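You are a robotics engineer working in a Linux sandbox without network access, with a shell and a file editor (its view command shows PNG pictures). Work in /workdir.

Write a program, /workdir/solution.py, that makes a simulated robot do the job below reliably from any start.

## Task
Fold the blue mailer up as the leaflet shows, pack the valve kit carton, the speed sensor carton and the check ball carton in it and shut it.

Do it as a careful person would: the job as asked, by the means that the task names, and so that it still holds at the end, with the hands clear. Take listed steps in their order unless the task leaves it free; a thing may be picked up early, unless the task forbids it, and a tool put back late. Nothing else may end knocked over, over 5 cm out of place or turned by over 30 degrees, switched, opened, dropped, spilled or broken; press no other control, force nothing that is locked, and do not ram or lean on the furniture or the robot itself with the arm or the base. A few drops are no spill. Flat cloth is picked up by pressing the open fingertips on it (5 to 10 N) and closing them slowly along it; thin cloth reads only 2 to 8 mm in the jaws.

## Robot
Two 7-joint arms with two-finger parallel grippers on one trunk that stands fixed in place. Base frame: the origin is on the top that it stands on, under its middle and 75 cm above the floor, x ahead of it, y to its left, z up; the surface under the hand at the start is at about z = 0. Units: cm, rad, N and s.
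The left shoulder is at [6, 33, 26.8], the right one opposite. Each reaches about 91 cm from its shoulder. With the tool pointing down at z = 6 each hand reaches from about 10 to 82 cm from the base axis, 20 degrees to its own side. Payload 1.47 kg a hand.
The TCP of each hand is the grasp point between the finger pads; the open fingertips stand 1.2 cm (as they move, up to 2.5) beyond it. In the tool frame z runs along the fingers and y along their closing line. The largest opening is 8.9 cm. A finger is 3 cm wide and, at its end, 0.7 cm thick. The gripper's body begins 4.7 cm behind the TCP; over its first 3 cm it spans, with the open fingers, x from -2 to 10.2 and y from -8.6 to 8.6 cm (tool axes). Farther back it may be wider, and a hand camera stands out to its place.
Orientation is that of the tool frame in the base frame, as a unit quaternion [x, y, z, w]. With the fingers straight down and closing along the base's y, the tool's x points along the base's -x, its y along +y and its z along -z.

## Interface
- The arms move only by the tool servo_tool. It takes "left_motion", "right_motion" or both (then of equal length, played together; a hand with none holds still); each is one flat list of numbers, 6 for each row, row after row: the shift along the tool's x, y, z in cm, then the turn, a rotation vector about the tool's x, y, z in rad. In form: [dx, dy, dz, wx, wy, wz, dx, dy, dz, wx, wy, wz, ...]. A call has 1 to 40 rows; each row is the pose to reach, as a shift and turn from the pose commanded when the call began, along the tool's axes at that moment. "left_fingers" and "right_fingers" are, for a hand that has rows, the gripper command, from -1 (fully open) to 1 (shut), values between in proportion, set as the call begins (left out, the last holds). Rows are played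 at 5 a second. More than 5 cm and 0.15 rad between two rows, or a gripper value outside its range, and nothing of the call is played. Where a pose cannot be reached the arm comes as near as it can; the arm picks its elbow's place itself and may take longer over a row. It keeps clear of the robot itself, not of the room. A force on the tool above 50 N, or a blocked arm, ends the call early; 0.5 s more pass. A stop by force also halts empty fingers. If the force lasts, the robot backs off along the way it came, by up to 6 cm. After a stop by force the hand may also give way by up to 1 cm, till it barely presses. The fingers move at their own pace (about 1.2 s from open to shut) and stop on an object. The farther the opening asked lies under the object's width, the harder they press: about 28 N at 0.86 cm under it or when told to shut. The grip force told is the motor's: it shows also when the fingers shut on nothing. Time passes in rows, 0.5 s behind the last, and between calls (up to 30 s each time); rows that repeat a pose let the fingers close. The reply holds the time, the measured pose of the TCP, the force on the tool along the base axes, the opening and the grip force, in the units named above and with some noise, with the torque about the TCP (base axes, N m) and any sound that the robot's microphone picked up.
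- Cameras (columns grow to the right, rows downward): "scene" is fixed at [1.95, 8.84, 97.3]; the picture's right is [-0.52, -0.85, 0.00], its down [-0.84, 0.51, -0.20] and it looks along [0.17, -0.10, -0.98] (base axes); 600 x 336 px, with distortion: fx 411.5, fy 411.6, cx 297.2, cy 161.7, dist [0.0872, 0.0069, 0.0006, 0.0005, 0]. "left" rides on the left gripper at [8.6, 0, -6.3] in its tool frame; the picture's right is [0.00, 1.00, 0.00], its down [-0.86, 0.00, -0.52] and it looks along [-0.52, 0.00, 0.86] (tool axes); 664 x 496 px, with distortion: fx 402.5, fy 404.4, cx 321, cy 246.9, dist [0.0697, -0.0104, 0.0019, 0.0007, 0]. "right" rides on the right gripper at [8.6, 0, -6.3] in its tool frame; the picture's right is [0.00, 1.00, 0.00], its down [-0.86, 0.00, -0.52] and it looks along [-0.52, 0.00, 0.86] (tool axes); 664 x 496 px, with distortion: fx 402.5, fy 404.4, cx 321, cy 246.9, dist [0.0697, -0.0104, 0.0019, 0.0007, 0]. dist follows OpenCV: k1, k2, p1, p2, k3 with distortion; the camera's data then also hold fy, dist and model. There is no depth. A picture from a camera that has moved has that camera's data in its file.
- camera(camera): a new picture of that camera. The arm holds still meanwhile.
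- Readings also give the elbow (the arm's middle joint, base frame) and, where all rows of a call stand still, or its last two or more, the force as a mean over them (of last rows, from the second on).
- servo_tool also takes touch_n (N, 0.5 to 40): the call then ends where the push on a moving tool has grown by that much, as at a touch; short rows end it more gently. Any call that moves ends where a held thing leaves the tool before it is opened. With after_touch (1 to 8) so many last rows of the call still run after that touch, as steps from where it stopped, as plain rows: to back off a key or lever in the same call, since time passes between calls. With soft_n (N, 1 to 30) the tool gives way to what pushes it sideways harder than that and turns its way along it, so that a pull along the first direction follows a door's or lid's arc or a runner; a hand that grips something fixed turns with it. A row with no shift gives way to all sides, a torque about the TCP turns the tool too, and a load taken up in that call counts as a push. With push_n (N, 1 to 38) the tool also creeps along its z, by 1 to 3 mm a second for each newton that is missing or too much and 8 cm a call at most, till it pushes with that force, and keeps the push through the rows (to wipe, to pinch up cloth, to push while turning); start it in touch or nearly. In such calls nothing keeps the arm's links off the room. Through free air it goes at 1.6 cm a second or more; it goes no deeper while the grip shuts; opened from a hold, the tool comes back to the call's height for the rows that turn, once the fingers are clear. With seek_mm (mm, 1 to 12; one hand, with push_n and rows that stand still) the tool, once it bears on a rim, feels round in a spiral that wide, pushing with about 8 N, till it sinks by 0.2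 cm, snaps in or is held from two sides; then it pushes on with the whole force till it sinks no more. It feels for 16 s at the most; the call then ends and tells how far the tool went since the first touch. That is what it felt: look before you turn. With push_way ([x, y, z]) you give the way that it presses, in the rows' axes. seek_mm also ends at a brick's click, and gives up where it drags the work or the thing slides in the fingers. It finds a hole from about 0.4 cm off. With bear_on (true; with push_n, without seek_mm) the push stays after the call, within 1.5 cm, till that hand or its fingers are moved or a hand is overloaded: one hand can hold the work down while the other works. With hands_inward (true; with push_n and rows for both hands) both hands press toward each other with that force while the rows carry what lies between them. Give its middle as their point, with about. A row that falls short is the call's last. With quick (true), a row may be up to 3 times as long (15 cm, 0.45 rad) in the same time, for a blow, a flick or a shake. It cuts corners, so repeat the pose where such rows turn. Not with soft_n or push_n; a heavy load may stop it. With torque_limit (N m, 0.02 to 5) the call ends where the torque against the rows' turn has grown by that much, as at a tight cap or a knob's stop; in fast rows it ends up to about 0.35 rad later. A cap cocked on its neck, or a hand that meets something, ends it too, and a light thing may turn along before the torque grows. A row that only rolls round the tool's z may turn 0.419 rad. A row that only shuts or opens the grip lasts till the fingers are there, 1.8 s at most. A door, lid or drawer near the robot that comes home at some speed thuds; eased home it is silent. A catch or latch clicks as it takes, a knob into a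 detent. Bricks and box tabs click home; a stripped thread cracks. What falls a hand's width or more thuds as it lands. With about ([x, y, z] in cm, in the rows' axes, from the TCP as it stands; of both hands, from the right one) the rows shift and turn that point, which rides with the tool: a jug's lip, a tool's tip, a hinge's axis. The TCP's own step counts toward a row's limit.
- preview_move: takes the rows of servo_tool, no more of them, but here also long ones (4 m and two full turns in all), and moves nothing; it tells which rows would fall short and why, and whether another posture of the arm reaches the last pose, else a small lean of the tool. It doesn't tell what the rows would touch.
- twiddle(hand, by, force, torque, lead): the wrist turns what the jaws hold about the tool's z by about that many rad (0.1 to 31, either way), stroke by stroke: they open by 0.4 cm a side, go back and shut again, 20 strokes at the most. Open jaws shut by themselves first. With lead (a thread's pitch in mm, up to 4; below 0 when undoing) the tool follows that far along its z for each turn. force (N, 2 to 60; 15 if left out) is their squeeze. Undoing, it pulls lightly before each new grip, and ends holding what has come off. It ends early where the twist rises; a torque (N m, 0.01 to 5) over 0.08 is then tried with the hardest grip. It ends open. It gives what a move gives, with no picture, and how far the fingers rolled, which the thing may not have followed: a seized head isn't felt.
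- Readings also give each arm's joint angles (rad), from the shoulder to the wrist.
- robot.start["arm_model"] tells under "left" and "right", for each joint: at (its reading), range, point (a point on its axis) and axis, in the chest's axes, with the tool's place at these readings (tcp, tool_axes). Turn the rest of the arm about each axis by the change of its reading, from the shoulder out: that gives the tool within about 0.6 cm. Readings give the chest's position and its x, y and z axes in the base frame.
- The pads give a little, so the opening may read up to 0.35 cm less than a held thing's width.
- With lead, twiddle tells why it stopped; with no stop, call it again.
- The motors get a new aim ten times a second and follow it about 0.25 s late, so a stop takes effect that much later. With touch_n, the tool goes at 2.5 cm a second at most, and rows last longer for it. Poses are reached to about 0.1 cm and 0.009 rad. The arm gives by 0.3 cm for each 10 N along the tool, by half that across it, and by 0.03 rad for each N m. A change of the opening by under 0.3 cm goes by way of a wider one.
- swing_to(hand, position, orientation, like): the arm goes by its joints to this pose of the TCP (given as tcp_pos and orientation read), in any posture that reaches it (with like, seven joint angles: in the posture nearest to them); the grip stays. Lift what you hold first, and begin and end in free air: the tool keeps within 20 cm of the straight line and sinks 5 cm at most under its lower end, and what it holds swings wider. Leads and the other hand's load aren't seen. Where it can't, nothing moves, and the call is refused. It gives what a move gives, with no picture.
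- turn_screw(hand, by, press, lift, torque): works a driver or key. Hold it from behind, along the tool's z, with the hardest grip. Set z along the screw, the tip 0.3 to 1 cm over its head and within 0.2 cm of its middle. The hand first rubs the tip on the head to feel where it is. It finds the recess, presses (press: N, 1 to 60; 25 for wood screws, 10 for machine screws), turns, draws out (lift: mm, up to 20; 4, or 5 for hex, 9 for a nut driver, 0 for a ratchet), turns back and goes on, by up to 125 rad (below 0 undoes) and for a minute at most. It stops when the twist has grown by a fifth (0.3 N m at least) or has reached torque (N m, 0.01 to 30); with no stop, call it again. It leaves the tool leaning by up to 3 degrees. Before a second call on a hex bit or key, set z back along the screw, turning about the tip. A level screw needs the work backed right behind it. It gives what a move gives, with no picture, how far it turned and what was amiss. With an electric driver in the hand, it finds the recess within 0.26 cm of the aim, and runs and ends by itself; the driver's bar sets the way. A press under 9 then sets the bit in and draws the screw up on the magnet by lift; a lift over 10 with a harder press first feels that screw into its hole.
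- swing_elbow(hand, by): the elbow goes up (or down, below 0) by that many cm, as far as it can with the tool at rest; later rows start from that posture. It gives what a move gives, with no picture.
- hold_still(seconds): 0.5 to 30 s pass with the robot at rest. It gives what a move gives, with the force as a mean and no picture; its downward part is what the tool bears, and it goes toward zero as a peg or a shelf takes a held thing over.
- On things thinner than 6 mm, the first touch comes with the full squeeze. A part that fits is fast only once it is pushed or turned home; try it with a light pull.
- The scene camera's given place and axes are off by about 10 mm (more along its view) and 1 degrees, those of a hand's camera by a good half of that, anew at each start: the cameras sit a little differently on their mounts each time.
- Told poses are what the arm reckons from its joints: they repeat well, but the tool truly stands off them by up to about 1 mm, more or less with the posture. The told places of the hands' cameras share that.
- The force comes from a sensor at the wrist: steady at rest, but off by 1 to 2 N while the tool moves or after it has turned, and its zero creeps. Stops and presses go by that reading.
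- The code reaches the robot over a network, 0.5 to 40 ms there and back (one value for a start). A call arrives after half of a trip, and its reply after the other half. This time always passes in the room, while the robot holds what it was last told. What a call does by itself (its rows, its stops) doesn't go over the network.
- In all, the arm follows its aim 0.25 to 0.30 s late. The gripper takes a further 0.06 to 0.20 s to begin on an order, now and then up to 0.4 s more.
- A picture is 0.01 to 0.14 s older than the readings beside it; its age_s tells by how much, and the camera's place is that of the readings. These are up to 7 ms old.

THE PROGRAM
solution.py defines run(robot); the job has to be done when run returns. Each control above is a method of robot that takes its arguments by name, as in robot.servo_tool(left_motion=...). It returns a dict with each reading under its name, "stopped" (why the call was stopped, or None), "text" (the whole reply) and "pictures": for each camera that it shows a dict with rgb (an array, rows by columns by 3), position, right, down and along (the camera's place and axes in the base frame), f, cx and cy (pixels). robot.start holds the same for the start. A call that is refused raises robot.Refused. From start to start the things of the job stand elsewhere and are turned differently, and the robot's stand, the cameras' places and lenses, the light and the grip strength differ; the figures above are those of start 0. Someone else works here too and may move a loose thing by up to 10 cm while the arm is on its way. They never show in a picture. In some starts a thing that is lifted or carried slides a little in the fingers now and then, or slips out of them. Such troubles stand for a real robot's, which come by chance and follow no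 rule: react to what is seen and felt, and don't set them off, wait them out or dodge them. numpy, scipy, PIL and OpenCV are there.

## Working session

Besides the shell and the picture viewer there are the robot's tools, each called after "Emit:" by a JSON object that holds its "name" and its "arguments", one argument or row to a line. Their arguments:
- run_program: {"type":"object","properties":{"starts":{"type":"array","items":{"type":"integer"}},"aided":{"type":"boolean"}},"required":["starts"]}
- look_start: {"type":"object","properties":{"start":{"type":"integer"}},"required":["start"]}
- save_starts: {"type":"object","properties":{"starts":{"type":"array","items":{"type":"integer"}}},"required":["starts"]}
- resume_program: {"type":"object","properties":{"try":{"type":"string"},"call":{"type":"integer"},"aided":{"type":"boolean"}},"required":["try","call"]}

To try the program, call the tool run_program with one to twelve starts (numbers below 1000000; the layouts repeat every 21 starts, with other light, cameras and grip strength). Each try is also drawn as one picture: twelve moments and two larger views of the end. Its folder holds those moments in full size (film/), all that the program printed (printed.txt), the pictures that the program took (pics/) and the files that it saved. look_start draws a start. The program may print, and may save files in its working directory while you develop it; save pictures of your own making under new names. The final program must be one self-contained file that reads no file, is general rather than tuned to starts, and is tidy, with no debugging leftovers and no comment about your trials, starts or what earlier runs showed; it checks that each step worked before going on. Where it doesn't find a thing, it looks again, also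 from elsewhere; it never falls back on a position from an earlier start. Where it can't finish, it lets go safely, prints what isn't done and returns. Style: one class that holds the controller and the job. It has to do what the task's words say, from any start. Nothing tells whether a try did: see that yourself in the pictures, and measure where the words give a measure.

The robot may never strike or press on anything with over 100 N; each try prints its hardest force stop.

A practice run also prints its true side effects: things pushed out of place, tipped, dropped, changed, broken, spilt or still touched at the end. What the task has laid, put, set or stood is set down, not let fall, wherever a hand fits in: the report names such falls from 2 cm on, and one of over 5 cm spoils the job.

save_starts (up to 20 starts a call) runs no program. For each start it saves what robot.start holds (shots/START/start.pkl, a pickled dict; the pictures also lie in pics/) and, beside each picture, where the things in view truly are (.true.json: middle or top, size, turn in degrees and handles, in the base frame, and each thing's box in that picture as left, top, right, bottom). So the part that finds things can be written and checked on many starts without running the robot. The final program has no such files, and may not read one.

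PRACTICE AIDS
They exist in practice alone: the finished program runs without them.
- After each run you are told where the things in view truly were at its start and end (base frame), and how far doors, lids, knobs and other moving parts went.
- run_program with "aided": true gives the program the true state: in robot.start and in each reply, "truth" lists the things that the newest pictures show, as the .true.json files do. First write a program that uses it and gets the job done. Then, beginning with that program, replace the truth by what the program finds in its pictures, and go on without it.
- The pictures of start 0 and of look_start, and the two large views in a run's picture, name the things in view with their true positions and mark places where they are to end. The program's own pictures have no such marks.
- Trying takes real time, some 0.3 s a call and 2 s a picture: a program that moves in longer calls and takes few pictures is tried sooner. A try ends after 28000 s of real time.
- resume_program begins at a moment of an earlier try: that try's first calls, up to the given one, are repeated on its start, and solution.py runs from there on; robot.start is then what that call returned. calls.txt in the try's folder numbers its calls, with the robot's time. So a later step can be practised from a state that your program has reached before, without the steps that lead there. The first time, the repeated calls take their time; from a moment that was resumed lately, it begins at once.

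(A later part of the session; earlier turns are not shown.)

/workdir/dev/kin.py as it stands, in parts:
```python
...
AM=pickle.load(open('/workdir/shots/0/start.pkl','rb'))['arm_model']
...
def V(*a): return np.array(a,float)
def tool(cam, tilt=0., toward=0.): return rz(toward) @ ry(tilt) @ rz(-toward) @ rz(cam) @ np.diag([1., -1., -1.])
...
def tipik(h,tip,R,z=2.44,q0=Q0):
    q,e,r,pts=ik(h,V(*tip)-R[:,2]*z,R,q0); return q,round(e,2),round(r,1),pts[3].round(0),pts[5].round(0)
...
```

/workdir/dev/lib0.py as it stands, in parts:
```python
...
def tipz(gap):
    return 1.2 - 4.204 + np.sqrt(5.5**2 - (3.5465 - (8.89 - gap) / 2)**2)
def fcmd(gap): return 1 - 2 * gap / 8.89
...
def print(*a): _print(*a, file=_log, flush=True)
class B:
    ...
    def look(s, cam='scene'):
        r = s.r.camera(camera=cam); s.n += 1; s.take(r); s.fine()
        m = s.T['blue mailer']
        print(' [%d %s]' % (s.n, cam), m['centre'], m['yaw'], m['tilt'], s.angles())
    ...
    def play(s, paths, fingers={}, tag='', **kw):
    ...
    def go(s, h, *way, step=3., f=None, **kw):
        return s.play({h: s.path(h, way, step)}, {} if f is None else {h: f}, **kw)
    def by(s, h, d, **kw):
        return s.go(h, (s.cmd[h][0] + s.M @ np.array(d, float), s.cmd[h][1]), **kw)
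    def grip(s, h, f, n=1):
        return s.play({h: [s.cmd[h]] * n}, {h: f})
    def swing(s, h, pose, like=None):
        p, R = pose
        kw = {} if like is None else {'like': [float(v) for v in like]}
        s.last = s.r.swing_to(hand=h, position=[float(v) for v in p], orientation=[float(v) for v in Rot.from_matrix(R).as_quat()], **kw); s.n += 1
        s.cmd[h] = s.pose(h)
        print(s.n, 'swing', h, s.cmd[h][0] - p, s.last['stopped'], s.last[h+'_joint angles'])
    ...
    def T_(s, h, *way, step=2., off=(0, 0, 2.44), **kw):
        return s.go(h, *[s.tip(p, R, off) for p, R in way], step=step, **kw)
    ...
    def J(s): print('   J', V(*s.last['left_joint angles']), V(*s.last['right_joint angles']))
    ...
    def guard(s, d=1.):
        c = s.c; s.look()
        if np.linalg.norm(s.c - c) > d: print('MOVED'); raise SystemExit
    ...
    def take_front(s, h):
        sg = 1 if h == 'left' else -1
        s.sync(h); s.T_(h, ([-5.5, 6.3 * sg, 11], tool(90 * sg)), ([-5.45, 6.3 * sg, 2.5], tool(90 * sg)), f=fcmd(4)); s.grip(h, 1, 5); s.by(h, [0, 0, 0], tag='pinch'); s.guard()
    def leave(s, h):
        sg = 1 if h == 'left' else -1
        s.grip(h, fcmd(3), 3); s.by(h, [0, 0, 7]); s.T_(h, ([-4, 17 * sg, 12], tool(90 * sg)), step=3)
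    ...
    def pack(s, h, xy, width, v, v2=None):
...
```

Emit:
{"name": "resume_program", "arguments": {
  "try": "runs/059_start0",
  "call": 263,
  "aided": true
}}

```text
start 0: the program ran to its end; ended at 446 s after 9 calls; force stops 0; side effects: valve carton is still touched; picture: runs/060_start0/film.png
truly, at the start (base frame, cm): blue mailer middle [13.0, -0.9, 0.2], turned -92.0 degrees; valve kit carton middle [23.6, 23.8, 0.9], turned -110.0 degrees; blue mailer inside top [13.4, -0.9, 0.3], turned -92.0 degrees; speed sensor carton middle [32.5, -20.9, 0.9], turned 63.0 degrees; check ball carton middle [23.1, -22.9, 0.8], turned 168.0 degrees; leaflet middle [51.6, 3.6, 13.3], turned -95.0 degrees; blue mailer left lid wing middle [30.3, 9.1, 0.2], turned to 0.0 degrees (shut 90.0, open 0.0); blue mailer tuck flap middle [38.0, -1.7, 0.2], turned to 0.0 degrees (shut 90.0, open 0.0); blue mailer lid middle [29.9, -1.4, 0.2], turned to 0.0 degrees (shut 90.0, open 0.0); blue mailer left back ear middle [21.8, 10.2, 0.2], turned to -0.0 degrees (shut 90.0, open 0.0); blue mailer back wall middle [21.6, -1.2, 0.2], turned to -0.0 degrees (shut 90.0, open 0.0); blue mailer right lid wing middle [29.6, -11.9, 0.2], turned to 0.0 degrees (shut 90.0, open 0.0); blue mailer right back ear middle [21.0, -12.5, 0.2], turned to -0.0 degrees (shut 90.0, open 0.0); blue mailer left outer wall middle [13.4, 11.6, 0.2], turned to 0.0 degrees (shut 90.0, open 0.0); blue mailer left wall top middle [13.5, 15.1, 0.2], turned to -0.0 degrees (shut 90.0, open 0.0); blue mailer left inner wall middle [13.6, 18.5, 0.2], turned to -0.0 degrees (shut 90.0, open 0.0)
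truly, at the end (base frame, cm): blue mailer middle [25.0, 0.1, 0.2], turned -90.0 degrees; valve kit carton middle [33.0, 33.0, 12.8], turned 180.0 degrees; blue mailer inside top [25.4, 0.1, 0.3], turned -90.0 degrees; speed sensor carton middle [37.9, -29.9, 0.9], turned 0.0 degrees; check ball carton middle [30.1, -34.9, 0.8], turned -180.0 degrees; blue mailer left lid wing middle [31.5, 10.6, 11.7], turned to -0.2 degrees (shut 90.0, open 0.0); blue mailer right lid wing middle [31.5, -10.5, 11.7], turned to -0.1 degrees (shut 90.0, open 0.0); blue mailer left wall top middle [25.0, 9.1, 6.5], turned to 81.7 degrees (shut 90.0, open 0.0); blue mailer left outer wall middle [25.0, 9.4, 3.3], turned to 89.6 degrees (shut 90.0, open 0.0); blue mailer left inner wall middle [25.0, 8.7, 3.5], turned to 97.6 degrees (shut 90.0, open 0.0); blue mailer right wall top middle [25.0, -9.0, 6.5], turned to 82.6 degrees (shut 90.0, open 0.0); blue mailer right outer wall middle [25.0, -9.3, 3.3], turned to 89.6 degrees (shut 90.0, open 0.0); blue mailer right inner wall middle [25.0, -8.6, 3.4], turned to 96.7 degrees (shut 90.0, open 0.0); blue mailer lid middle [31.5, 0.0, 11.7], turned to 0.4 degrees (shut 90.0, open 0.0); blue mailer tuck flap middle [32.0, 0.0, 19.7], turned to 4.1 degrees (shut 90.0, open 0.0); blue mailer back wall middle [30.7, 0.0, 3.3], turned to 84.6 degrees (shut 90.0, open 0.0)
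truly, parts that move: blue mailer left lid wing turns from 90 (shut) to 0 (open) degrees: 0 at the start, -0.2 to 0 on the way, -0.2 at the end; blue mailer tuck flap turns from 90 (shut) to 0 (open) degrees: 0 at the start, 0 to 4.1 on the way, 4.1 at the end; blue mailer lid turns from 90 (shut) to 0 (open) degrees: 0 at the start, 0 to 0.4 on the way, 0.4 at the end; blue mailer left back ear turns from 90 (shut) to 0 (open) degrees: -0 at the start, -0 to -0 on the way, -0 at the end; blue mailer back wall turns from 90 (shut) to 0 (open) degrees: -0 at the start, -0 to 84.6 on the way, 84.6 at the end; blue mailer right lid wing turns from 90 (shut) to 0 (open) degrees: 0 at the start, -0.1 to 0 on the way, -0.1 at the end; blue mailer right back ear turns from 90 (shut) to 0 (open) degrees: -0 at the start, -0 to 89.5 on the way, 89.4 at the end; blue mailer left outer wall turns from 90 (shut) to 0 (open) degrees: 0 at the start, 0 to 89.6 on the way, 89.6 at the end
```

```bash
cd /workdir; dev/l "cut -c1-230"; tail -1 $(ls -d runs/*|tail -1)/calls.txt; python3 dev/m.py - 4 0.55 hand
```

```text
/workdir/runs/060_start0
12:44:10
 [1 scene] [25.0, 0.1, 0.2] -90.0 0 Lwall top 82, Louter 90, Linner 98, Lfront ear 89, Rwall top 83, flap 4, Rback ear 89, Router 90
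 [2 left] [25.0, 0.1, 0.2] -90.0 0 Rinner 97, Rfront ear 89
{'name': 'valve kit carton', 'centre': [33.0, 33.0, 0.9], 'size': [7.2, 3.6, 1.7], 'yaw': 179.0, 'tilt': 0, 'foot_top_z': [0.0, 1.7]}
3  l tip [ 7.88 33.06  0.96] err [-0.06  0.15  0.01] F [ 0.1  0.2 -0.1] gap 6.05 
4 down l tip [ 7.89 33.03  0.99] err [-0.06  0.12  0.04] F [ 0.1 -0.1 -0.1] gap 6.05 
 [5 left] [25.0, 0.1, 0.2] -90.0 0 back 85
{'name': 'valve kit carton', 'centre': [33.0, 33.0, 0.9], 'size': [7.2, 3.6, 1.7], 'yaw': 179.0, 'tilt': 0, 'foot_top_z': [0.0, 1.7]}
6  l tip [ 7.89 33.09  0.65] err [-0.06  0.12  0.05] F [ 0.5 -0.3  0.3] gap 3.6 
16.3
 [7 left] [25.0, 0.1, 0.2] -90.0 0 
8  l tip [ 7.9  32.98 12.66] err [-0.05  0.01  0.06] F [-0.1 -0.2 -0.8] gap 3.6 
16.3
 [9 left] [25.0, 0.1, 0.2] -90.0 0 
{'name': 'valve kit carton', 'centre': [33.0, 33.0, 12.8], 'size': [7.2, 3.6, 1.7], 'yaw': 180.0, 'tilt': 0, 'foot_top_z': [12.0, 13.7]}
272 446.2 s camera
runs/060_start0 6 (1460, 272)
```

View /workdir/tmp/m.png

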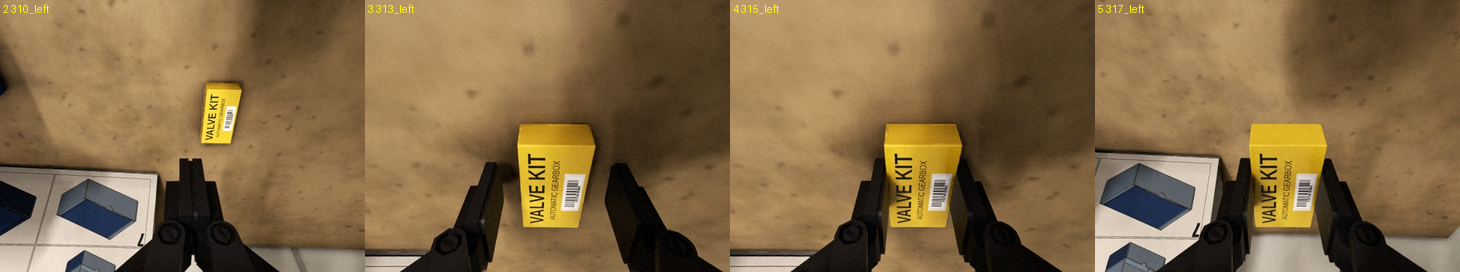

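```bash
cd /workdir; cat dev/kin.py
```

```text
import pickle,numpy as np
from scipy.spatial.transform import Rotation as Rot
from scipy.optimize import least_squares
np.set_printoptions(precision=2, suppress=True, linewidth=200)
AM=pickle.load(open('/workdir/shots/0/start.pkl','rb'))['arm_model']
def rz(a): return Rot.from_euler('z', a, degrees=True).as_matrix()
def ry(a): return Rot.from_euler('y', a, degrees=True).as_matrix()
def V(*a): return np.array(a,float)
def tool(cam, tilt=0., toward=0.): return rz(toward) @ ry(tilt) @ rz(-toward) @ rz(cam) @ np.diag([1., -1., -1.])
def fk(h,q):
    m=AM[h]; R=np.eye(3); t=np.zeros(3); pts=[]
    for i in range(7):
        a=V(*m['axis'][i]); a/=np.linalg.norm(a); p=V(*m['point'][i]); pts.append(R@p+t+[0,0,26.8])
        r=Rot.from_rotvec(a*(q[i]-m['at'][i])).as_matrix(); t=t+R@(p-r@p); R=R@r
    return R@m['tcp']+t+[0,0,26.8], R@np.array(m['tool_axes']).T, np.array(pts)
Q0=V(.3,-.76,.08,2.5,.06,1.38,.36)
def ik(h,p,R,q0=Q0,w=.3):
    lim=np.array(AM[h]['range']); lo,hi=lim[:,0]+.03,lim[:,1]-.03
    def f(q):
        a,B,_=fk(h,q); return np.r_[(a-p)*3,Rot.from_matrix(B@R.T).as_rotvec()*100,(q-q0)*w*V(.3,.3,1,.3,.5,.2,.1)]
    s=least_squares(f,np.clip(q0,lo+1e-3,hi-1e-3),bounds=(lo,hi),max_nfev=80)
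    a,B,pts=fk(h,s.x); return s.x,np.linalg.norm(a-p),np.degrees(np.linalg.norm(Rot.from_matrix(B@R.T).as_rotvec())),pts
def tipik(h,tip,R,z=2.44,q0=Q0):
    q,e,r,pts=ik(h,V(*tip)-R[:,2]*z,R,q0); return q,round(e,2),round(r,1),pts[3].round(0),pts[5].round(0)
if __name__=='__main__':
    print(fk('left',Q0)[:2],fk('right',Q0)[:2])
    for d in (14,16,18,20,22,25):
        print(d,[tipik('right',(6+d*.7,-33+d*.7,0),tool(c))[:3] for c in (45,135,-45)])
    for t in (30,45,60): print(t,tipik('right',(22,-8.5,0),tool(0,t,-90)))
```

```bash
cd /workdir/dev; python3 - <<'EOF'
from kin import *
print(AM['left']['range'])
for cam,tilt,tow in ((-90,85,90),(-90,70,90),(90,60,90),(90,75,90),(90,50,90)):
  for h,sg,q0 in (('left',1,V(.7,.3,0,2.3,0,.5,.85)),('right',-1,V(.9,0,0,2.7,0,.4,1.))):
    print(h,cam,tilt)
    q=q0+V(0,0,0,0,0,0,np.radians(cam))
    # walk from tool-down
    for t in np.linspace(0,tilt,8):
        q,e,r,el,wr=tipik(h,(33,16*sg,14),tool(cam*sg,t,tow*sg),q0=q)
        if t in (0,tilt) or e>.1: print('  ',round(t),q,e,r,el,wr)
    for tip in ((33.6,12*sg,12.7),(28,8*sg,12.7),(30.3,4*sg,12.7)):
        q,e,r,el,wr=tipik(h,tip,tool(cam*sg,tilt,tow*sg),q0=q); print('   ',tip,q,e,r,el,wr)
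EOF
```

```text
[[-3.05433, 3.05433], [-2.02458, 2.05949], [-3.05433, 3.05433], [-0.05236, 3.15905], [-3.05433, 3.05433], [-1.65806, 3.10669], [-3.05433, 3.05433]]
left -90 85
   0 [ 0.57 -0.44 -0.01  2.66 -0.01  0.92 -1.  ] 0.0 0.0 [-0. 37. 56.] [27. 20. 41.]
   85 [-0.13  0.18 -0.23  2.7   1.22  1.61 -2.9 ] 0.0 0.0 [16. 35. 55.] [31. 42. 24.]
    (33.6, 12, 12.7) [ 0.01  0.23 -0.21  2.7   1.37  1.57 -2.94] 0.0 0.0 [18. 34. 54.] [32. 38. 22.]
    (28, 8, 12.7) [ 0.14  0.11 -0.2   2.89  1.5   1.52 -3.  ] 0.0 0.0 [14. 33. 55.] [27. 34. 23.]
    (30.3, 4, 12.7) [ 0.3   0.16 -0.18  2.82  1.68  1.49 -2.97] 0.0 0.0 [16. 31. 55.] [29. 30. 23.]
right -90 85
   0 [ 0.59 -0.44 -0.03  2.66 -0.01  0.92 -1.  ] 0.0 0.0 [ -0. -37.  56.] [ 27. -20.  41.]
   85 [-0.11  0.18 -0.25  2.7   1.22  1.62 -2.91] 0.0 0.0 [ 16. -35.  55.] [ 31. -42.  24.]
    (33.6, -12, 12.7) [ 0.03  0.23 -0.23  2.7   1.37  1.58 -2.94] 0.0 0.0 [ 18. -34.  54.] [ 32. -38.  22.]
    (28, -8, 12.7) [ 0.16  0.11 -0.22  2.89  1.5   1.52 -3.  ] 0.0 0.0 [ 14. -33.  55.] [ 27. -34.  23.]
    (30.3, -4, 12.7) [ 0.32  0.16 -0.2   2.82  1.68  1.5  -2.97] 0.0 0.0 [ 16. -31.  55.] [ 29. -30.  23.]
left -90 70
   0 [ 0.57 -0.44 -0.01  2.66 -0.01  0.92 -1.  ] 0.0 0.0 [-0. 37. 56.] [27. 20. 41.]
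   70 [-0.03 -0.12 -0.23  2.78  1.17  1.35 -2.66] 0.0 0.0 [ 7. 34. 57.] [30. 39. 30.]
    (33.6, 12, 12.7) [ 0.13 -0.07 -0.21  2.78  1.34  1.28 -2.7 ] 0.0 0.0 [ 9. 34. 56.] [30. 35. 28.]
    (28, 8, 12.7) [ 0.3  -0.26 -0.2   2.98  1.49  1.16 -2.69] 0.0 0.0 [ 4. 35. 56.] [25. 31. 28.]
    (30.3, 4, 12.7) [ 0.46 -0.15 -0.19  2.87  1.66  1.12 -2.7 ] 0.0 0.0 [ 7. 34. 57.] [27. 27. 28.]
right -90 70
   0 [ 0.59 -0.44 -0.03  2.66 -0.01  0.92 -1.  ] 0.0 0.0 [ -0. -37.  56.] [ 27. -20.  41.]
   70 [-0.01 -0.12 -0.25  2.79  1.17  1.35 -2.66] 0.0 0.0 [  7. -34.  57.] [ 30. -39.  30.]
    (33.6, -12, 12.7) [ 0.15 -0.07 -0.23  2.79  1.34  1.27 -2.69] 0.0 0.0 [  9. -34.  56.] [ 30. -35.  28.]
    (28, -8, 12.7) [ 0.32 -0.26 -0.22  2.98  1.49  1.16 -2.69] 0.0 0.0 [  4. -35.  56.] [ 25. -31.  28.]
    (30.3, -4, 12.7) [ 0.48 -0.15 -0.21  2.87  1.66  1.11 -2.7 ] 0.0 0.0 [  7. -34.  57.] [ 27. -27.  28.]
left 90 60
   0 [ 0.57 -0.44 -0.01  2.66 -0.01  0.92  2.14] 0.0 0.0 [-0. 37. 56.] [27. 20. 41.]
   60 [ 0.07 -0.3  -0.22  2.82  1.1   1.18  0.67] 0.0 0.0 [ 2. 34. 56.] [28. 37. 33.]
    (33.6, 12, 12.7) [ 0.24 -0.24 -0.21  2.82  1.27  1.08  0.64] 0.0 0.0 [ 4. 34. 56.] [29. 32. 32.]
    (28, 8, 12.7) [ 0.45 -0.45 -0.19  3.    1.42  0.93  0.7 ] 0.0 0.0 [-1. 37. 55.] [23. 29. 31.]
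    (30.3, 4, 12.7) [ 0.59 -0.29 -0.18  2.87  1.59  0.87  0.66] 0.0 0.0 [ 4. 36. 56.] [26. 24. 31.]
right 90 60
   0 [ 0.59 -0.44 -0.03  2.66 -0.01  0.92  2.14] 0.0 0.0 [ -0. -37.  56.] [ 27. -20.  41.]
   60 [ 0.09 -0.3  -0.24  2.83  1.1   1.17  0.67] 0.0 0.0 [  2. -35.  56.] [ 28. -37.  33.]
    (33.6, -12, 12.7) [ 0.25 -0.24 -0.23  2.82  1.27  1.07  0.64] 0.0 0.0 [  4. -35.  56.] [ 29. -32.  32.]
    (28, -8, 12.7) [ 0.46 -0.45 -0.21  3.    1.42  0.92  0.7 ] 0.0 0.0 [ -1. -38.  55.] [ 23. -29.  31.]
    (30.3, -4, 12.7) [ 0.61 -0.3  -0.2   2.87  1.59  0.86  0.66] 0.0 0.0 [  4. -36.  56.] [ 26. -24.  31.]
left 90 75
   0 [ 0.57 -0.44 -0.01  2.66 -0.01  0.92  2.14] 0.0 0.0 [-0. 37. 56.] [27. 20. 41.]
   75 [-0.07 -0.02 -0.23  2.76  1.2   1.44  0.39] 0.0 0.0 [10. 34. 56.] [30. 40. 28.]
    (33.6, 12, 12.7) [ 0.08  0.02 -0.22  2.76  1.36  1.38  0.36] 0.0 0.0 [12. 34. 56.] [31. 36. 27.]
    (28, 8, 12.7) [ 0.23 -0.14 -0.2   2.95  1.51  1.29  0.34] 0.0 0.0 [ 7. 34. 57.] [25. 32. 27.]
    (30.3, 4, 12.7) [ 0.4  -0.06 -0.19  2.86  1.68  1.24  0.35] 0.0 0.0 [10. 33. 56.] [28. 28. 27.]
right 90 75
   0 [ 0.59 -0.44 -0.03  2.66 -0.01  0.92  2.14] 0.0 0.0 [ -0. -37.  56.] [ 27. -20.  41.]
   75 [-0.05 -0.02 -0.25  2.76  1.19  1.44  0.39] 0.0 0.0 [ 10. -35.  56.] [ 30. -40.  28.]
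    (33.6, -12, 12.7) [ 0.1   0.02 -0.23  2.76  1.36  1.38  0.36] 0.0 0.0 [ 12. -34.  56.] [ 31. -36.  27.]
    (28, -8, 12.7) [ 0.25 -0.15 -0.22  2.95  1.51  1.28  0.34] 0.0 0.0 [  7. -34.  57.] [ 25. -32.  27.]
    (30.3, -4, 12.7) [ 0.42 -0.06 -0.21  2.86  1.68  1.24  0.35] 0.0 0.0 [ 10. -33.  56.] [ 28. -28.  27.]
left 90 50
   0 [ 0.57 -0.44 -0.01  2.66 -0.01  0.92  2.14] 0.0 0.0 [-0. 37. 56.] [27. 20. 41.]
   50 [ 0.18 -0.44 -0.2   2.85  0.99  1.01  0.89] 0.0 0.0 [-1. 35. 56.] [27. 34. 35.]
    (33.6, 12, 12.7) [ 0.36 -0.36 -0.19  2.83  1.15  0.89  0.87] 0.0 0.0 [ 1. 36. 56.] [28. 30. 34.]
    (28, 8, 12.7) [ 0.6  -0.56 -0.17  2.99  1.26  0.72  0.99] 0.0 0.0 [-3. 40. 54.] [22. 26. 33.]
    (30.3, 4, 12.7) [ 0.73 -0.37 -0.17  2.85  1.42  0.66  0.93] 0.0 0.0 [ 2. 38. 56.] [24. 22. 34.]
right 90 50
   0 [ 0.59 -0.44 -0.03  2.66 -0.01  0.92  2.14] 0.0 0.0 [ -0. -37.  56.] [ 27. -20.  41.]
   50 [ 0.2  -0.44 -0.22  2.85  0.98  1.01  0.9 ] 0.0 0.0 [ -1. -36.  55.] [ 27. -34.  35.]
    (33.6, -12, 12.7) [ 0.37 -0.36 -0.21  2.83  1.14  0.89  0.88] 0.0 0.0 [  1. -36.  56.] [ 28. -30.  34.]
    (28, -8, 12.7) [ 0.62 -0.56 -0.19  2.99  1.26  0.71  1.  ] 0.0 0.0 [ -3. -40.  54.] [ 22. -26.  33.]
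    (30.3, -4, 12.7) [ 0.75 -0.38 -0.19  2.85  1.42  0.65  0.93] 0.0 0.0 [  2. -38.  56.] [ 24. -22.  34.]
```

```bash
cd /workdir; cat >> dev/lib0.py <<'EOF'
    def wing(s, h, H=6.5, g=5.):
        sg = 1 if h == 'left' else -1
        R = tool(90 * sg, 60, 90 * sg)
        def at(u, v, g=g): return s.tip([u + g / 2, sg * (v + .75), 12], R, (0, 0, tipz(g)))
        def arc(a, r=4.):
            t = np.radians(a); return at(H - r * np.sin(t) + .15 * np.cos(t) + .35 + .35 * np.clip(4 * np.cos(t), -1, 1), 8.2 + r * np.cos(t) + .15 * np.sin(t))
        s.go(h, s.tip([6, sg * 22, 16], tool(90 * sg)), at(H + 1.6, 16), at(H + 1.6, 12.2), f=fcmd(g)); s.J()
        s.go(h, *[arc(a) for a in range(0, 91, 10)], tag='wing'); s.guard()
        s.go(h, *[arc(a) for a in range(100, 131, 10)], at(H - .15 - g / 2, 4.8), tag='wing'); s.guard(); s.J()
        s.play({h: [at(H - .15 - .3, 4.8, .6)] * 6}, {h: 1}, tag='pinch'); s.guard(); s.look(h)
    def unwing(s, h, H=6.5, g=5.):
        sg = 1 if h == 'left' else -1
        s.grip(h, fcmd(g), 4); s.by(h, [-.5, sg * 3, 0]); s.by(h, [-1, sg * 8, 0]); s.go(h, s.tip([0, sg * 22, 16], tool(90 * sg))); s.guard()
EOF
dev/x <<'EOF'
def run(robot):
    b = B(robot); b.look(); h='left'
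    R = tool(180, 8, 180); o = V(0, 0, tipz(3.6)); v=2.6; v2=4.6; width=3.6; sg=1
    b.T_(h, ([.4, v * 5, 12], R), ([.4, v, 11], R), ([.4, v, 1.6], R), off=o); b.by(h, [0, 0, -1.2], touch_n=2, step=.3, tag='set')
    b.grip(h, fcmd(4.4), 3); b.by(h, [0, 0, 2.5], tag='free')
    b.T_(h, ([.4, v - sg * (width / 2 + 1.5), 3.4], R), f=1); b.grip(h, 1, 2)
    b.T_(h, ([.4, v - sg * (width / 2 + 1.5), .9], R), ([.4, v2 - sg * (width / 2 + .7), .9], R), ([.4, v2 - sg * (width / 2 + 1.2), 1.2], R), step=.5, tag='nudge')
    b.T_(h, ([.4, v * .5, 11], R), ([-2, v * .5, 13], R), ([3, 22, 16], R), step=3)
    b.swing(h, b.tip([6,20,16], tool(90)), like=[.7,.3,0,2.3,0,.5,2.4])
    b.pack('right', (37.9,-29.9), 3.8, -2.5, -4.5)
    b.pack('right', (30.1,-34.9), 3.4, 0.)
    b.swing('right', b.tip([0,-17,16], tool(-90)), like=[.9,0,0,2.7,0,.4,2.5])
    b.take_front('right')
    b.wing('left'); b.unwing('left')
EOF
```

```text
(no output)
```

Emit:
{"name": "resume_program", "arguments": {
  "try": "runs/060_start0",
  "call": 272,
  "aided": true
}}

```text
start 0: the program ran to its end; ended at 546 s after 57 calls; force stops 0; side effects: parts mailer front is still touched; picture: runs/061_start0/film.png
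truly, at the start (base frame, cm): blue mailer middle [13.0, -0.9, 0.2], turned -92.0 degrees; valve kit carton middle [23.6, 23.8, 0.9], turned -110.0 degrees; blue mailer inside top [13.4, -0.9, 0.3], turned -92.0 degrees; speed sensor carton middle [32.5, -20.9, 0.9], turned 63.0 degrees; check ball carton middle [23.1, -22.9, 0.8], turned 168.0 degrees; leaflet middle [51.6, 3.6, 13.3], turned -95.0 degrees; blue mailer left lid wing middle [30.3, 9.1, 0.2], turned to 0.0 degrees (shut 90.0, open 0.0); blue mailer tuck flap middle [38.0, -1.7, 0.2], turned to 0.0 degrees (shut 90.0, open 0.0); blue mailer lid middle [29.9, -1.4, 0.2], turned to 0.0 degrees (shut 90.0, open 0.0); blue mailer left back ear middle [21.8, 10.2, 0.2], turned to -0.0 degrees (shut 90.0, open 0.0); blue mailer back wall middle [21.6, -1.2, 0.2], turned to -0.0 degrees (shut 90.0, open 0.0); blue mailer right lid wing middle [29.6, -11.9, 0.2], turned to 0.0 degrees (shut 90.0, open 0.0); blue mailer right back ear middle [21.0, -12.5, 0.2], turned to -0.0 degrees (shut 90.0, open 0.0); blue mailer left outer wall middle [13.4, 11.6, 0.2], turned to 0.0 degrees (shut 90.0, open 0.0); blue mailer left wall top middle [13.5, 15.1, 0.2], turned to -0.0 degrees (shut 90.0, open 0.0); blue mailer left inner wall middle [13.6, 18.5, 0.2], turned to -0.0 degrees (shut 90.0, open 0.0)
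truly, at the end (base frame, cm): blue mailer middle [24.9, 0.0, 0.2], turned -90.0 degrees; valve kit carton middle [25.4, 5.2, 1.2], turned 180.0 degrees; blue mailer inside top [25.3, 0.0, 0.3], turned -90.0 degrees; speed sensor carton middle [25.3, -5.0, 1.2], turned 0.0 degrees; blue mailer right front ear middle [21.9, -9.0, 3.2], turned to 89.5 degrees (shut 90.0, open 0.0); blue mailer right inner wall middle [24.9, -8.6, 3.5], turned to 96.7 degrees (shut 90.0, open 0.0); blue mailer right wall top middle [25.0, -9.0, 6.5], turned to 82.6 degrees (shut 90.0, open 0.0); blue mailer right outer wall middle [24.9, -9.3, 3.3], turned to 89.6 degrees (shut 90.0, open 0.0); blue mailer front wall middle [19.5, 0.0, 3.3], turned to 89.7 degrees (shut 90.0, open 0.0); blue mailer right back ear middle [28.3, -9.0, 3.4], turned to 89.4 degrees (shut 90.0, open 0.0); blue mailer back wall middle [30.7, 0.0, 3.3], turned to 83.1 degrees (shut 90.0, open 0.0); blue mailer right lid wing middle [31.9, -10.5, 11.6], turned to -0.1 degrees (shut 90.0, open 0.0); blue mailer lid middle [31.9, 0.0, 11.6], turned to -1.2 degrees (shut 90.0, open 0.0); blue mailer left lid wing middle [29.6, 8.2, 11.9], turned to 90.7 degrees (shut 90.0, open 0.0); blue mailer left inner wall middle [25.0, 8.7, 3.5], turned to 97.6 degrees (shut 90.0, open 0.0); blue mailer left wall top middle [25.0, 9.1, 6.5], turned to 81.7 degrees (shut 90.0, open 0.0)
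truly, parts that move: blue mailer left lid wing turns from 90 (shut) to 0 (open) degrees: 0 at the start, -0.2 to 172 on the way, 90.7 at the end; blue mailer tuck flap turns from 90 (shut) to 0 (open) degrees: 0 at the start, 0 to 4.1 on the way, 4.1 at the end; blue mailer lid turns from 90 (shut) to 0 (open) degrees: 0 at the start, -2.2 to 3.7 on the way, -1.2 at the end; blue mailer left back ear turns from 90 (shut) to 0 (open) degrees: -0 at the start, -0 to 89.4 on the way, 89.4 at the end; blue mailer back wall turns from 90 (shut) to 0 (open) degrees: -0 at the start, -0 to 84.6 on the way, 83.1 at the end; blue mailer right lid wing turns from 90 (shut) to 0 (open) degrees: 0 at the start, -0.1 to 0 on the way, -0.1 at the end; blue mailer right back ear turns from 90 (shut) to 0 (open) degrees: -0 at the start, -0 to 89.4 on the way, 89.4 at the end; blue mailer left outer wall turns from 90 (shut) to 0 (open) degrees: 0 at the start, 0 to 89.6 on the way, 89.6 at the end
```

```bash
cd /workdir; dev/l "cut -c1-230" | tail -22; tail -1 $(ls -d runs/*|tail -1)/calls.txt
```

```text
   J [ 0.44 -0.63  0.04  2.72  0.02  1.04  2.02] [ 0.95 -0.31  0.2   2.6  -0.09  0.79 -1.94]
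28 down r tip [  5.14 -35.03   0.88] err [ 0.19 -0.03 -0.05] F [ 0.2 -0.  -0.1] gap 5.88 
31 lifted r tip [  5.16 -35.    12.54] err [ 0.16 -0.   -0.06] F [-0.1  0.  -0.6] gap 3.4 
    > heard: thud
33 set r tip [  3.37 -21.09  11.05] err [-0.01  0.    0.  ] F [-0.  -0.1  0. ] gap 2.75 
35 free r tip [  3.28 -21.14  13.64] err [-0.08 -0.05 -0.01] F [ 0.1 -0.1 -0.2] gap 4.15 
 [36 scene] [25.1, 0.1, 0.2] -90.0 0 Lback ear 89
 [38 right] [25.1, 0.1, 0.2] -90.0 0 
   J [ 0.44 -0.63  0.04  2.72  0.02  1.04  2.02] [ 1.09 -0.27  0.08  2.57 -0.16  0.8  -1.87]
40 swing right [0.03 0.   0.  ] None [0.723, -0.773, -0.021, 2.805, -0.017, 1.11, 2.288]
43 pinch r tip [-5.49 -6.37  2.49] err [-0.06 -0.06  0.  ] F [0.6 0.7 0.9] gap 0.33 
 [44 scene] [25.0, 0.1, 0.2] -90.0 0 front 89, Rback ear 89, Lfront ear 90
   J [ 1.17 -0.37 -1.16  2.78  1.08  0.83  0.72] [ 0.85 -0.19  0.28  2.85  0.1   0.47  2.6 ]
46 wing l tip [ 5.36  9.22 12.02] err [0.01 0.11 0.01] F [0.91 1.8  1.1 ] gap 5.08 
 [47 scene] [25.0, -0.1, 0.2] -91.0 0 Lwing 80, lid 2
48 wing l tip [ 6.37  5.54 12.07] err [ 0.02 -0.02  0.07] F [0.19 0.8  0.5 ] gap 5.05 
 [49 scene] [25.0, 0.0, 0.2] -91.0 0 Lwing 140, lid -2
   J [ 1.34 -0.42 -0.98  2.85  1.41  0.64  0.66] [ 0.85 -0.19  0.28  2.85  0.11  0.48  2.6 ]
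50 pinch l tip [ 6.24  5.58 12.  ] err [-0.09  0.04  0.01] F [-1.3   0.08  2.4 ] gap 0.75 
 [51 scene] [25.0, 0.0, 0.2] -90.0 0 Lwing 172, lid 4
 [52 left] [25.0, 0.0, 0.2] -90.0 0 
 [57 scene] [24.9, 0.0, 0.2] -90.0 0 lid -1, Lwing 91
329 545.6 s camera
```

View /workdir/runs/061_start0/film.png

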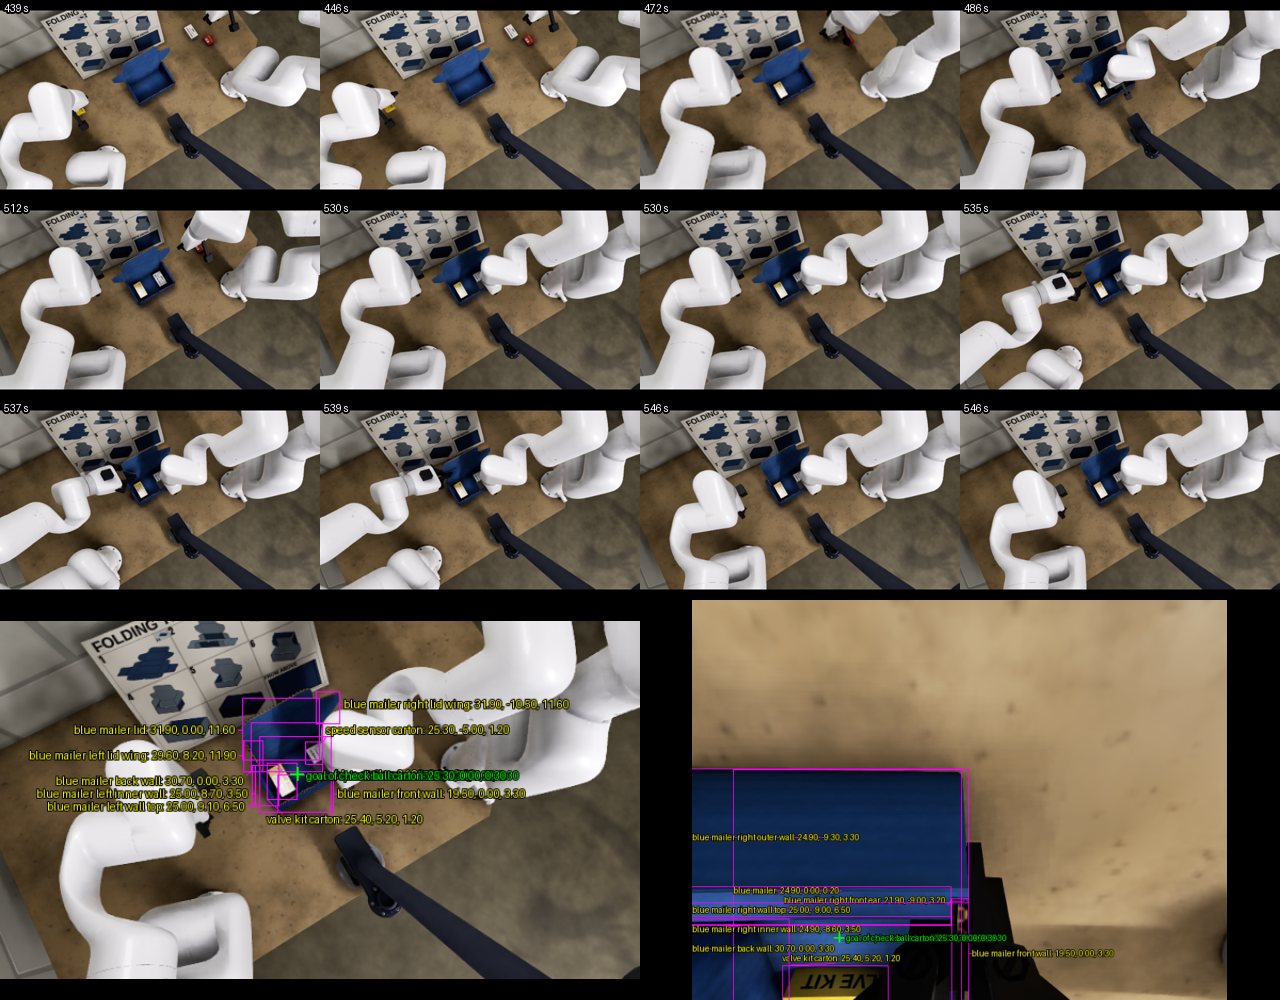

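```bash
cd /workdir; python3 dev/m.py - 3 0.8 all; ls runs/061_start0/pics | grep png | tr '\n' ' '
```

```text
runs/061_start0 12 (1593, 1584)
319_left.png 320_scene.png 340_scene.png 345_right.png 356_scene.png 358_right.png 364_scene.png 367_scene.png 369_scene.png 371_scene.png 372_left.png 377_scene.png 
```

View /workdir/tmp/m.png

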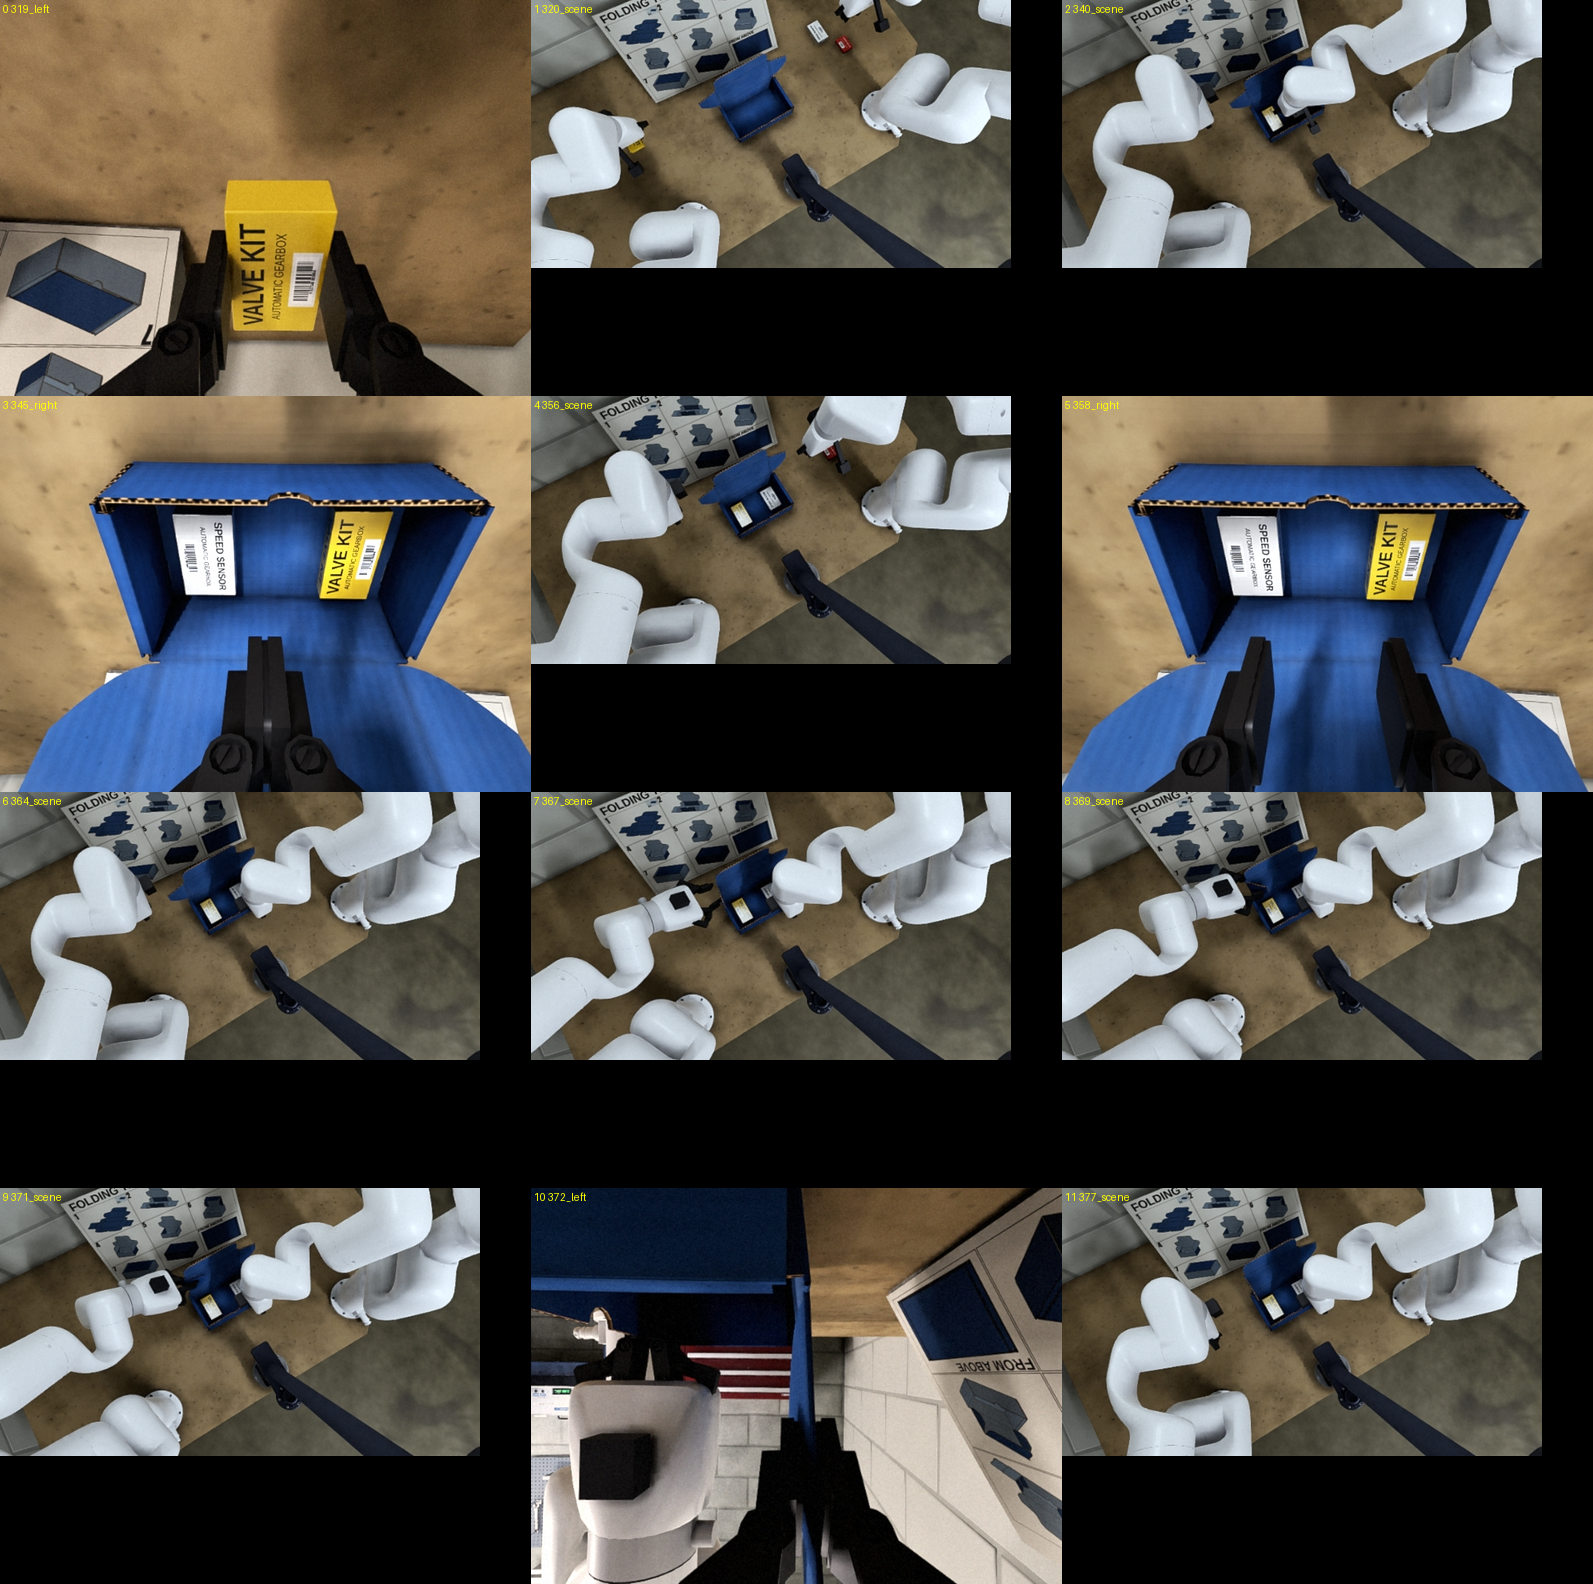

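```bash
cd /workdir; cat >> dev/lib0.py <<'EOF'
    def flap(s, h, H=(6.35, 16.9), top=115):
        sg = 1 if h == 'left' else -1
        R = tool(90 * sg)
        def arc(a, r=4.2):
            t = np.radians(a); return [H[0] - r * np.sin(t) + .15 * np.cos(t) + .7 * np.clip(4 * np.cos(t), -1, 1), 2 * sg, H[1] + r * np.cos(t) + .15 * np.sin(t)], R
        s.T_(h, ([-4, 8 * sg, 25], R), ([9, 2 * sg, 25], R), ([9, 2 * sg, 21], R), f=1, step=3)
        s.T_(h, *[arc(a) for a in np.linspace(0, top, 13)], tag='flap'); s.guard()
        s.T_(h, arc(90), arc(60), ([2, 2 * sg, 24], R)); s.guard()
    def shut(s, h, H=(5.99, 6.42)):
        sg = 1 if h == 'left' else -1
        def at(th, lam, g, psi=None, dA=None, back=0., up=0.):
            t, d = np.radians(th), np.radians(th - lam)
            if dA is None: dA = g * np.sin(d) + (g * np.cos(d) - .3) * np.tan(np.radians(psi - 90)) - .15
            r = 10.46 - dA; R = tool(90 * sg, lam, 180); l = np.radians(lam)
            A = V(H[0] - r * np.sin(t) + .15 * np.cos(t) + back, 0, H[1] + r * np.cos(t) + .15 * np.sin(t) + up)
            return s.tip(A - g / 2 * V(np.cos(l), 0, np.sin(l)), R, (0, 0, tipz(g)))
        s.go(h, at(-3, 0, 4.2, 98, back=.6, up=6), f=fcmd(4.2)); s.go(h, at(-3, 0, 4.2, 98, back=.6), step=1, tag='on'); s.guard()
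        s.go(h, *[at(a, 0, 4.2, 100) for a in range(0, 36, 5)], tag='lid'); s.guard()
        s.go(h, *[at(a, max(0, a - 45), 5.7, 105) for a in (35, 35, 40, 45, 50, 54)], f=fcmd(5.7), tag='lid'); s.guard()
        s.go(h, *[at(a, max(0, a - 45), 5.7, 105) for a in (57, 60, 63)], tag='lid'); s.guard()
        s.go(h, at(65, 16, 5.7, dA=3.5), at(67, 12, 5.7, dA=2.5), tag='slide', step=.7); s.guard()
        s.go(h, *[at(a, 12, 5.7, dA=2.8) for a in (72, 77, 82, 87)], tag='lid'); s.guard()
        s.by(h, [0, 0, -1.5], touch_n=6, step=.2, tag='home'); s.guard()
        s.by(h, [0, 0, 8], step=1); s.guard()
EOF
dev/x <<'EOF'
def run(robot):
    b = B(robot); b.look()
    b.leave('right'); b.take_front('left'); b.wing('right')
    b.grip('left', fcmd(3), 3); b.by('left', [0,0,8]); b.flap('left'); b.unwing('right')
    b.T_('right', ([3,-28,20], tool(-90)), step=3)
    b.shut('left')
    b.T_('left', ([-3,-4,17], tool(90))); b.look('left'); robot.hold_still(seconds=3); b.look()
EOF
```

```text
(no output)
```

Emit:
{"name": "resume_program", "arguments": {
  "try": "runs/061_start0",
  "call": 329,
  "aided": true
}}

```text
start 0: the program ran to its end; ended at 578 s after 21 calls; force stops 0; side effects: parts mailer flap is still touched; parts mailer right dust is still touched; ball carton was dropped, not set down; check ball carton was let fall 7 cm into its place; picture: runs/062_start0/film.png
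truly, at the start (base frame, cm): blue mailer middle [13.0, -0.9, 0.2], turned -92.0 degrees; valve kit carton middle [23.6, 23.8, 0.9], turned -110.0 degrees; blue mailer inside top [13.4, -0.9, 0.3], turned -92.0 degrees; speed sensor carton middle [32.5, -20.9, 0.9], turned 63.0 degrees; check ball carton middle [23.1, -22.9, 0.8], turned 168.0 degrees; leaflet middle [51.6, 3.6, 13.3], turned -95.0 degrees; blue mailer left lid wing middle [30.3, 9.1, 0.2], turned to 0.0 degrees (shut 90.0, open 0.0); blue mailer tuck flap middle [38.0, -1.7, 0.2], turned to 0.0 degrees (shut 90.0, open 0.0); blue mailer lid middle [29.9, -1.4, 0.2], turned to 0.0 degrees (shut 90.0, open 0.0); blue mailer left back ear middle [21.8, 10.2, 0.2], turned to -0.0 degrees (shut 90.0, open 0.0); blue mailer back wall middle [21.6, -1.2, 0.2], turned to -0.0 degrees (shut 90.0, open 0.0); blue mailer right lid wing middle [29.6, -11.9, 0.2], turned to 0.0 degrees (shut 90.0, open 0.0); blue mailer right back ear middle [21.0, -12.5, 0.2], turned to -0.0 degrees (shut 90.0, open 0.0); blue mailer left outer wall middle [13.4, 11.6, 0.2], turned to 0.0 degrees (shut 90.0, open 0.0); blue mailer left wall top middle [13.5, 15.1, 0.2], turned to -0.0 degrees (shut 90.0, open 0.0); blue mailer left inner wall middle [13.6, 18.5, 0.2], turned to -0.0 degrees (shut 90.0, open 0.0)
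truly, at the end (base frame, cm): blue mailer middle [25.3, -0.5, 0.2], turned -80.0 degrees; valve kit carton middle [24.6, 4.8, 1.2], turned -147.0 degrees; blue mailer inside top [25.6, -0.4, 0.3], turned -80.0 degrees; speed sensor carton middle [27.4, -6.2, 1.2], turned 10.0 degrees; check ball carton middle [30.3, -35.8, 0.8], turned 164.0 degrees; blue mailer right lid wing middle [30.3, -9.5, 11.5], turned to 48.7 degrees (shut 90.0, open 0.0); blue mailer tuck flap middle [28.4, 0.0, 19.3], turned to 21.7 degrees (shut 90.0, open 0.0); blue mailer right wall top middle [26.8, -9.4, 6.5], turned to 82.7 degrees (shut 90.0, open 0.0); blue mailer right back ear middle [29.9, -8.9, 3.3], turned to 89.5 degrees (shut 90.0, open 0.0); blue mailer lid middle [30.3, 0.4, 11.7], turned to 9.2 degrees (shut 90.0, open 0.0); blue mailer right outer wall middle [26.9, -9.7, 3.3], turned to 89.6 degrees (shut 90.0, open 0.0); blue mailer right inner wall middle [26.7, -9.0, 3.4], turned to 96.6 degrees (shut 90.0, open 0.0); blue mailer back wall middle [30.7, 0.4, 3.3], turned to 87.2 degrees (shut 90.0, open 0.0); blue mailer left lid wing middle [28.5, 10.7, 11.7], turned to -0.3 degrees (shut 90.0, open 0.0); blue mailer front wall middle [20.0, -1.4, 3.3], turned to 90.3 degrees (shut 90.0, open 0.0); blue mailer left wall top middle [23.7, 8.4, 6.5], turned to 86.8 degrees (shut 90.0, open 0.0)
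truly, parts that move: blue mailer left lid wing turns from 90 (shut) to 0 (open) degrees: 0 at the start, -1.1 to 0 on the way, -0.3 at the end; blue mailer tuck flap turns from 90 (shut) to 0 (open) degrees: 0 at the start, -5.7 to 21.7 on the way, 21.7 at the end; blue mailer lid turns from 90 (shut) to 0 (open) degrees: 0 at the start, -5.2 to 9.2 on the way, 9.2 at the end; blue mailer left back ear turns from 90 (shut) to 0 (open) degrees: -0 at the start, -0 to -0 on the way, -0 at the end; blue mailer back wall turns from 90 (shut) to 0 (open) degrees: -0 at the start, -0 to 91.2 on the way, 87.2 at the end; blue mailer right lid wing turns from 90 (shut) to 0 (open) degrees: 0 at the start, -0.2 to 84.1 on the way, 48.7 at the end; blue mailer right back ear turns from 90 (shut) to 0 (open) degrees: -0 at the start, -0 to 89.5 on the way, 89.5 at the end; blue mailer left outer wall turns from 90 (shut) to 0 (open) degrees: 0 at the start, 0 to 89.6 on the way, 89.5 at the end
```

```bash
cd /workdir; dev/l "cut -c1-200"; tail -1 $(ls -d runs/*|tail -1)/calls.txt
```

```text
/workdir/runs/062_start0
12:54:33
 [1 scene] [25.0, -3.6, 0.2] -90.0 0 front 89, back 84, Lwall top 87, Louter 90, flap -4
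7 pinch l tip [-5.53  6.32  2.53] err [-0.08  0.03  0.03] F [ 0.5 -0.1  1.9] gap 0.28 
 [8 scene] [24.9, -3.7, 0.2] -90.0 0 Rwall top 83, Router 90, Rinner 97
   J [ 0.36 -0.12  0.82  2.74  0.19  0.49  2.58] [ 1.22 -0.79 -1.43  2.83  0.46  0.64  1.09]
10 wing r tip [ 5.44 -9.26 12.04] err [ 0.09 -0.15  0.03] F [ 2.14 -4.28 -1.  ] gap 5.08 
 [11 scene] [24.9, -3.5, 0.2] -90.0 0 Rwing 48, lid 8, back 91
12 wing r tip [ 6.24 -5.7  11.95] err [-0.09 -0.1  -0.08] F [-0.33 -5.8  -1.6 ] gap 5.35 
 [13 scene] [25.3, -3.3, 0.5] -87.0 2 Rwing 81, lid -5
   J [ 0.37 -0.13  0.81  2.75  0.22  0.48  2.58] [ 1.39 -0.88 -1.33  2.98  0.6   0.35  1.13]
14 pinch r tip [ 6.34 -5.66 11.93] err [ 0.   -0.1  -0.09] F [-0.38 -5.29 -0.4 ] gap 3.35 
 [15 scene] [25.3, -3.3, 0.5] -87.0 2 Rwing 84, back 86
 [16 right] [25.3, -3.3, 0.5] -87.0 2 Linner 92, Rback ear 89
20 flap l tip [ 4.14  1.96 20.07] err [ 2.36 -0.04  4.79] F [0.91 0.25 1.9 ] gap 0.0 stopped in row 8 (right hand): the held thing left the tool; the comma
 [21 scene] [25.3, -0.5, 0.2] -80.0 0 Rwing 49, flap 22, lid 9, back 87
MOVED
350 578.5 s camera
```

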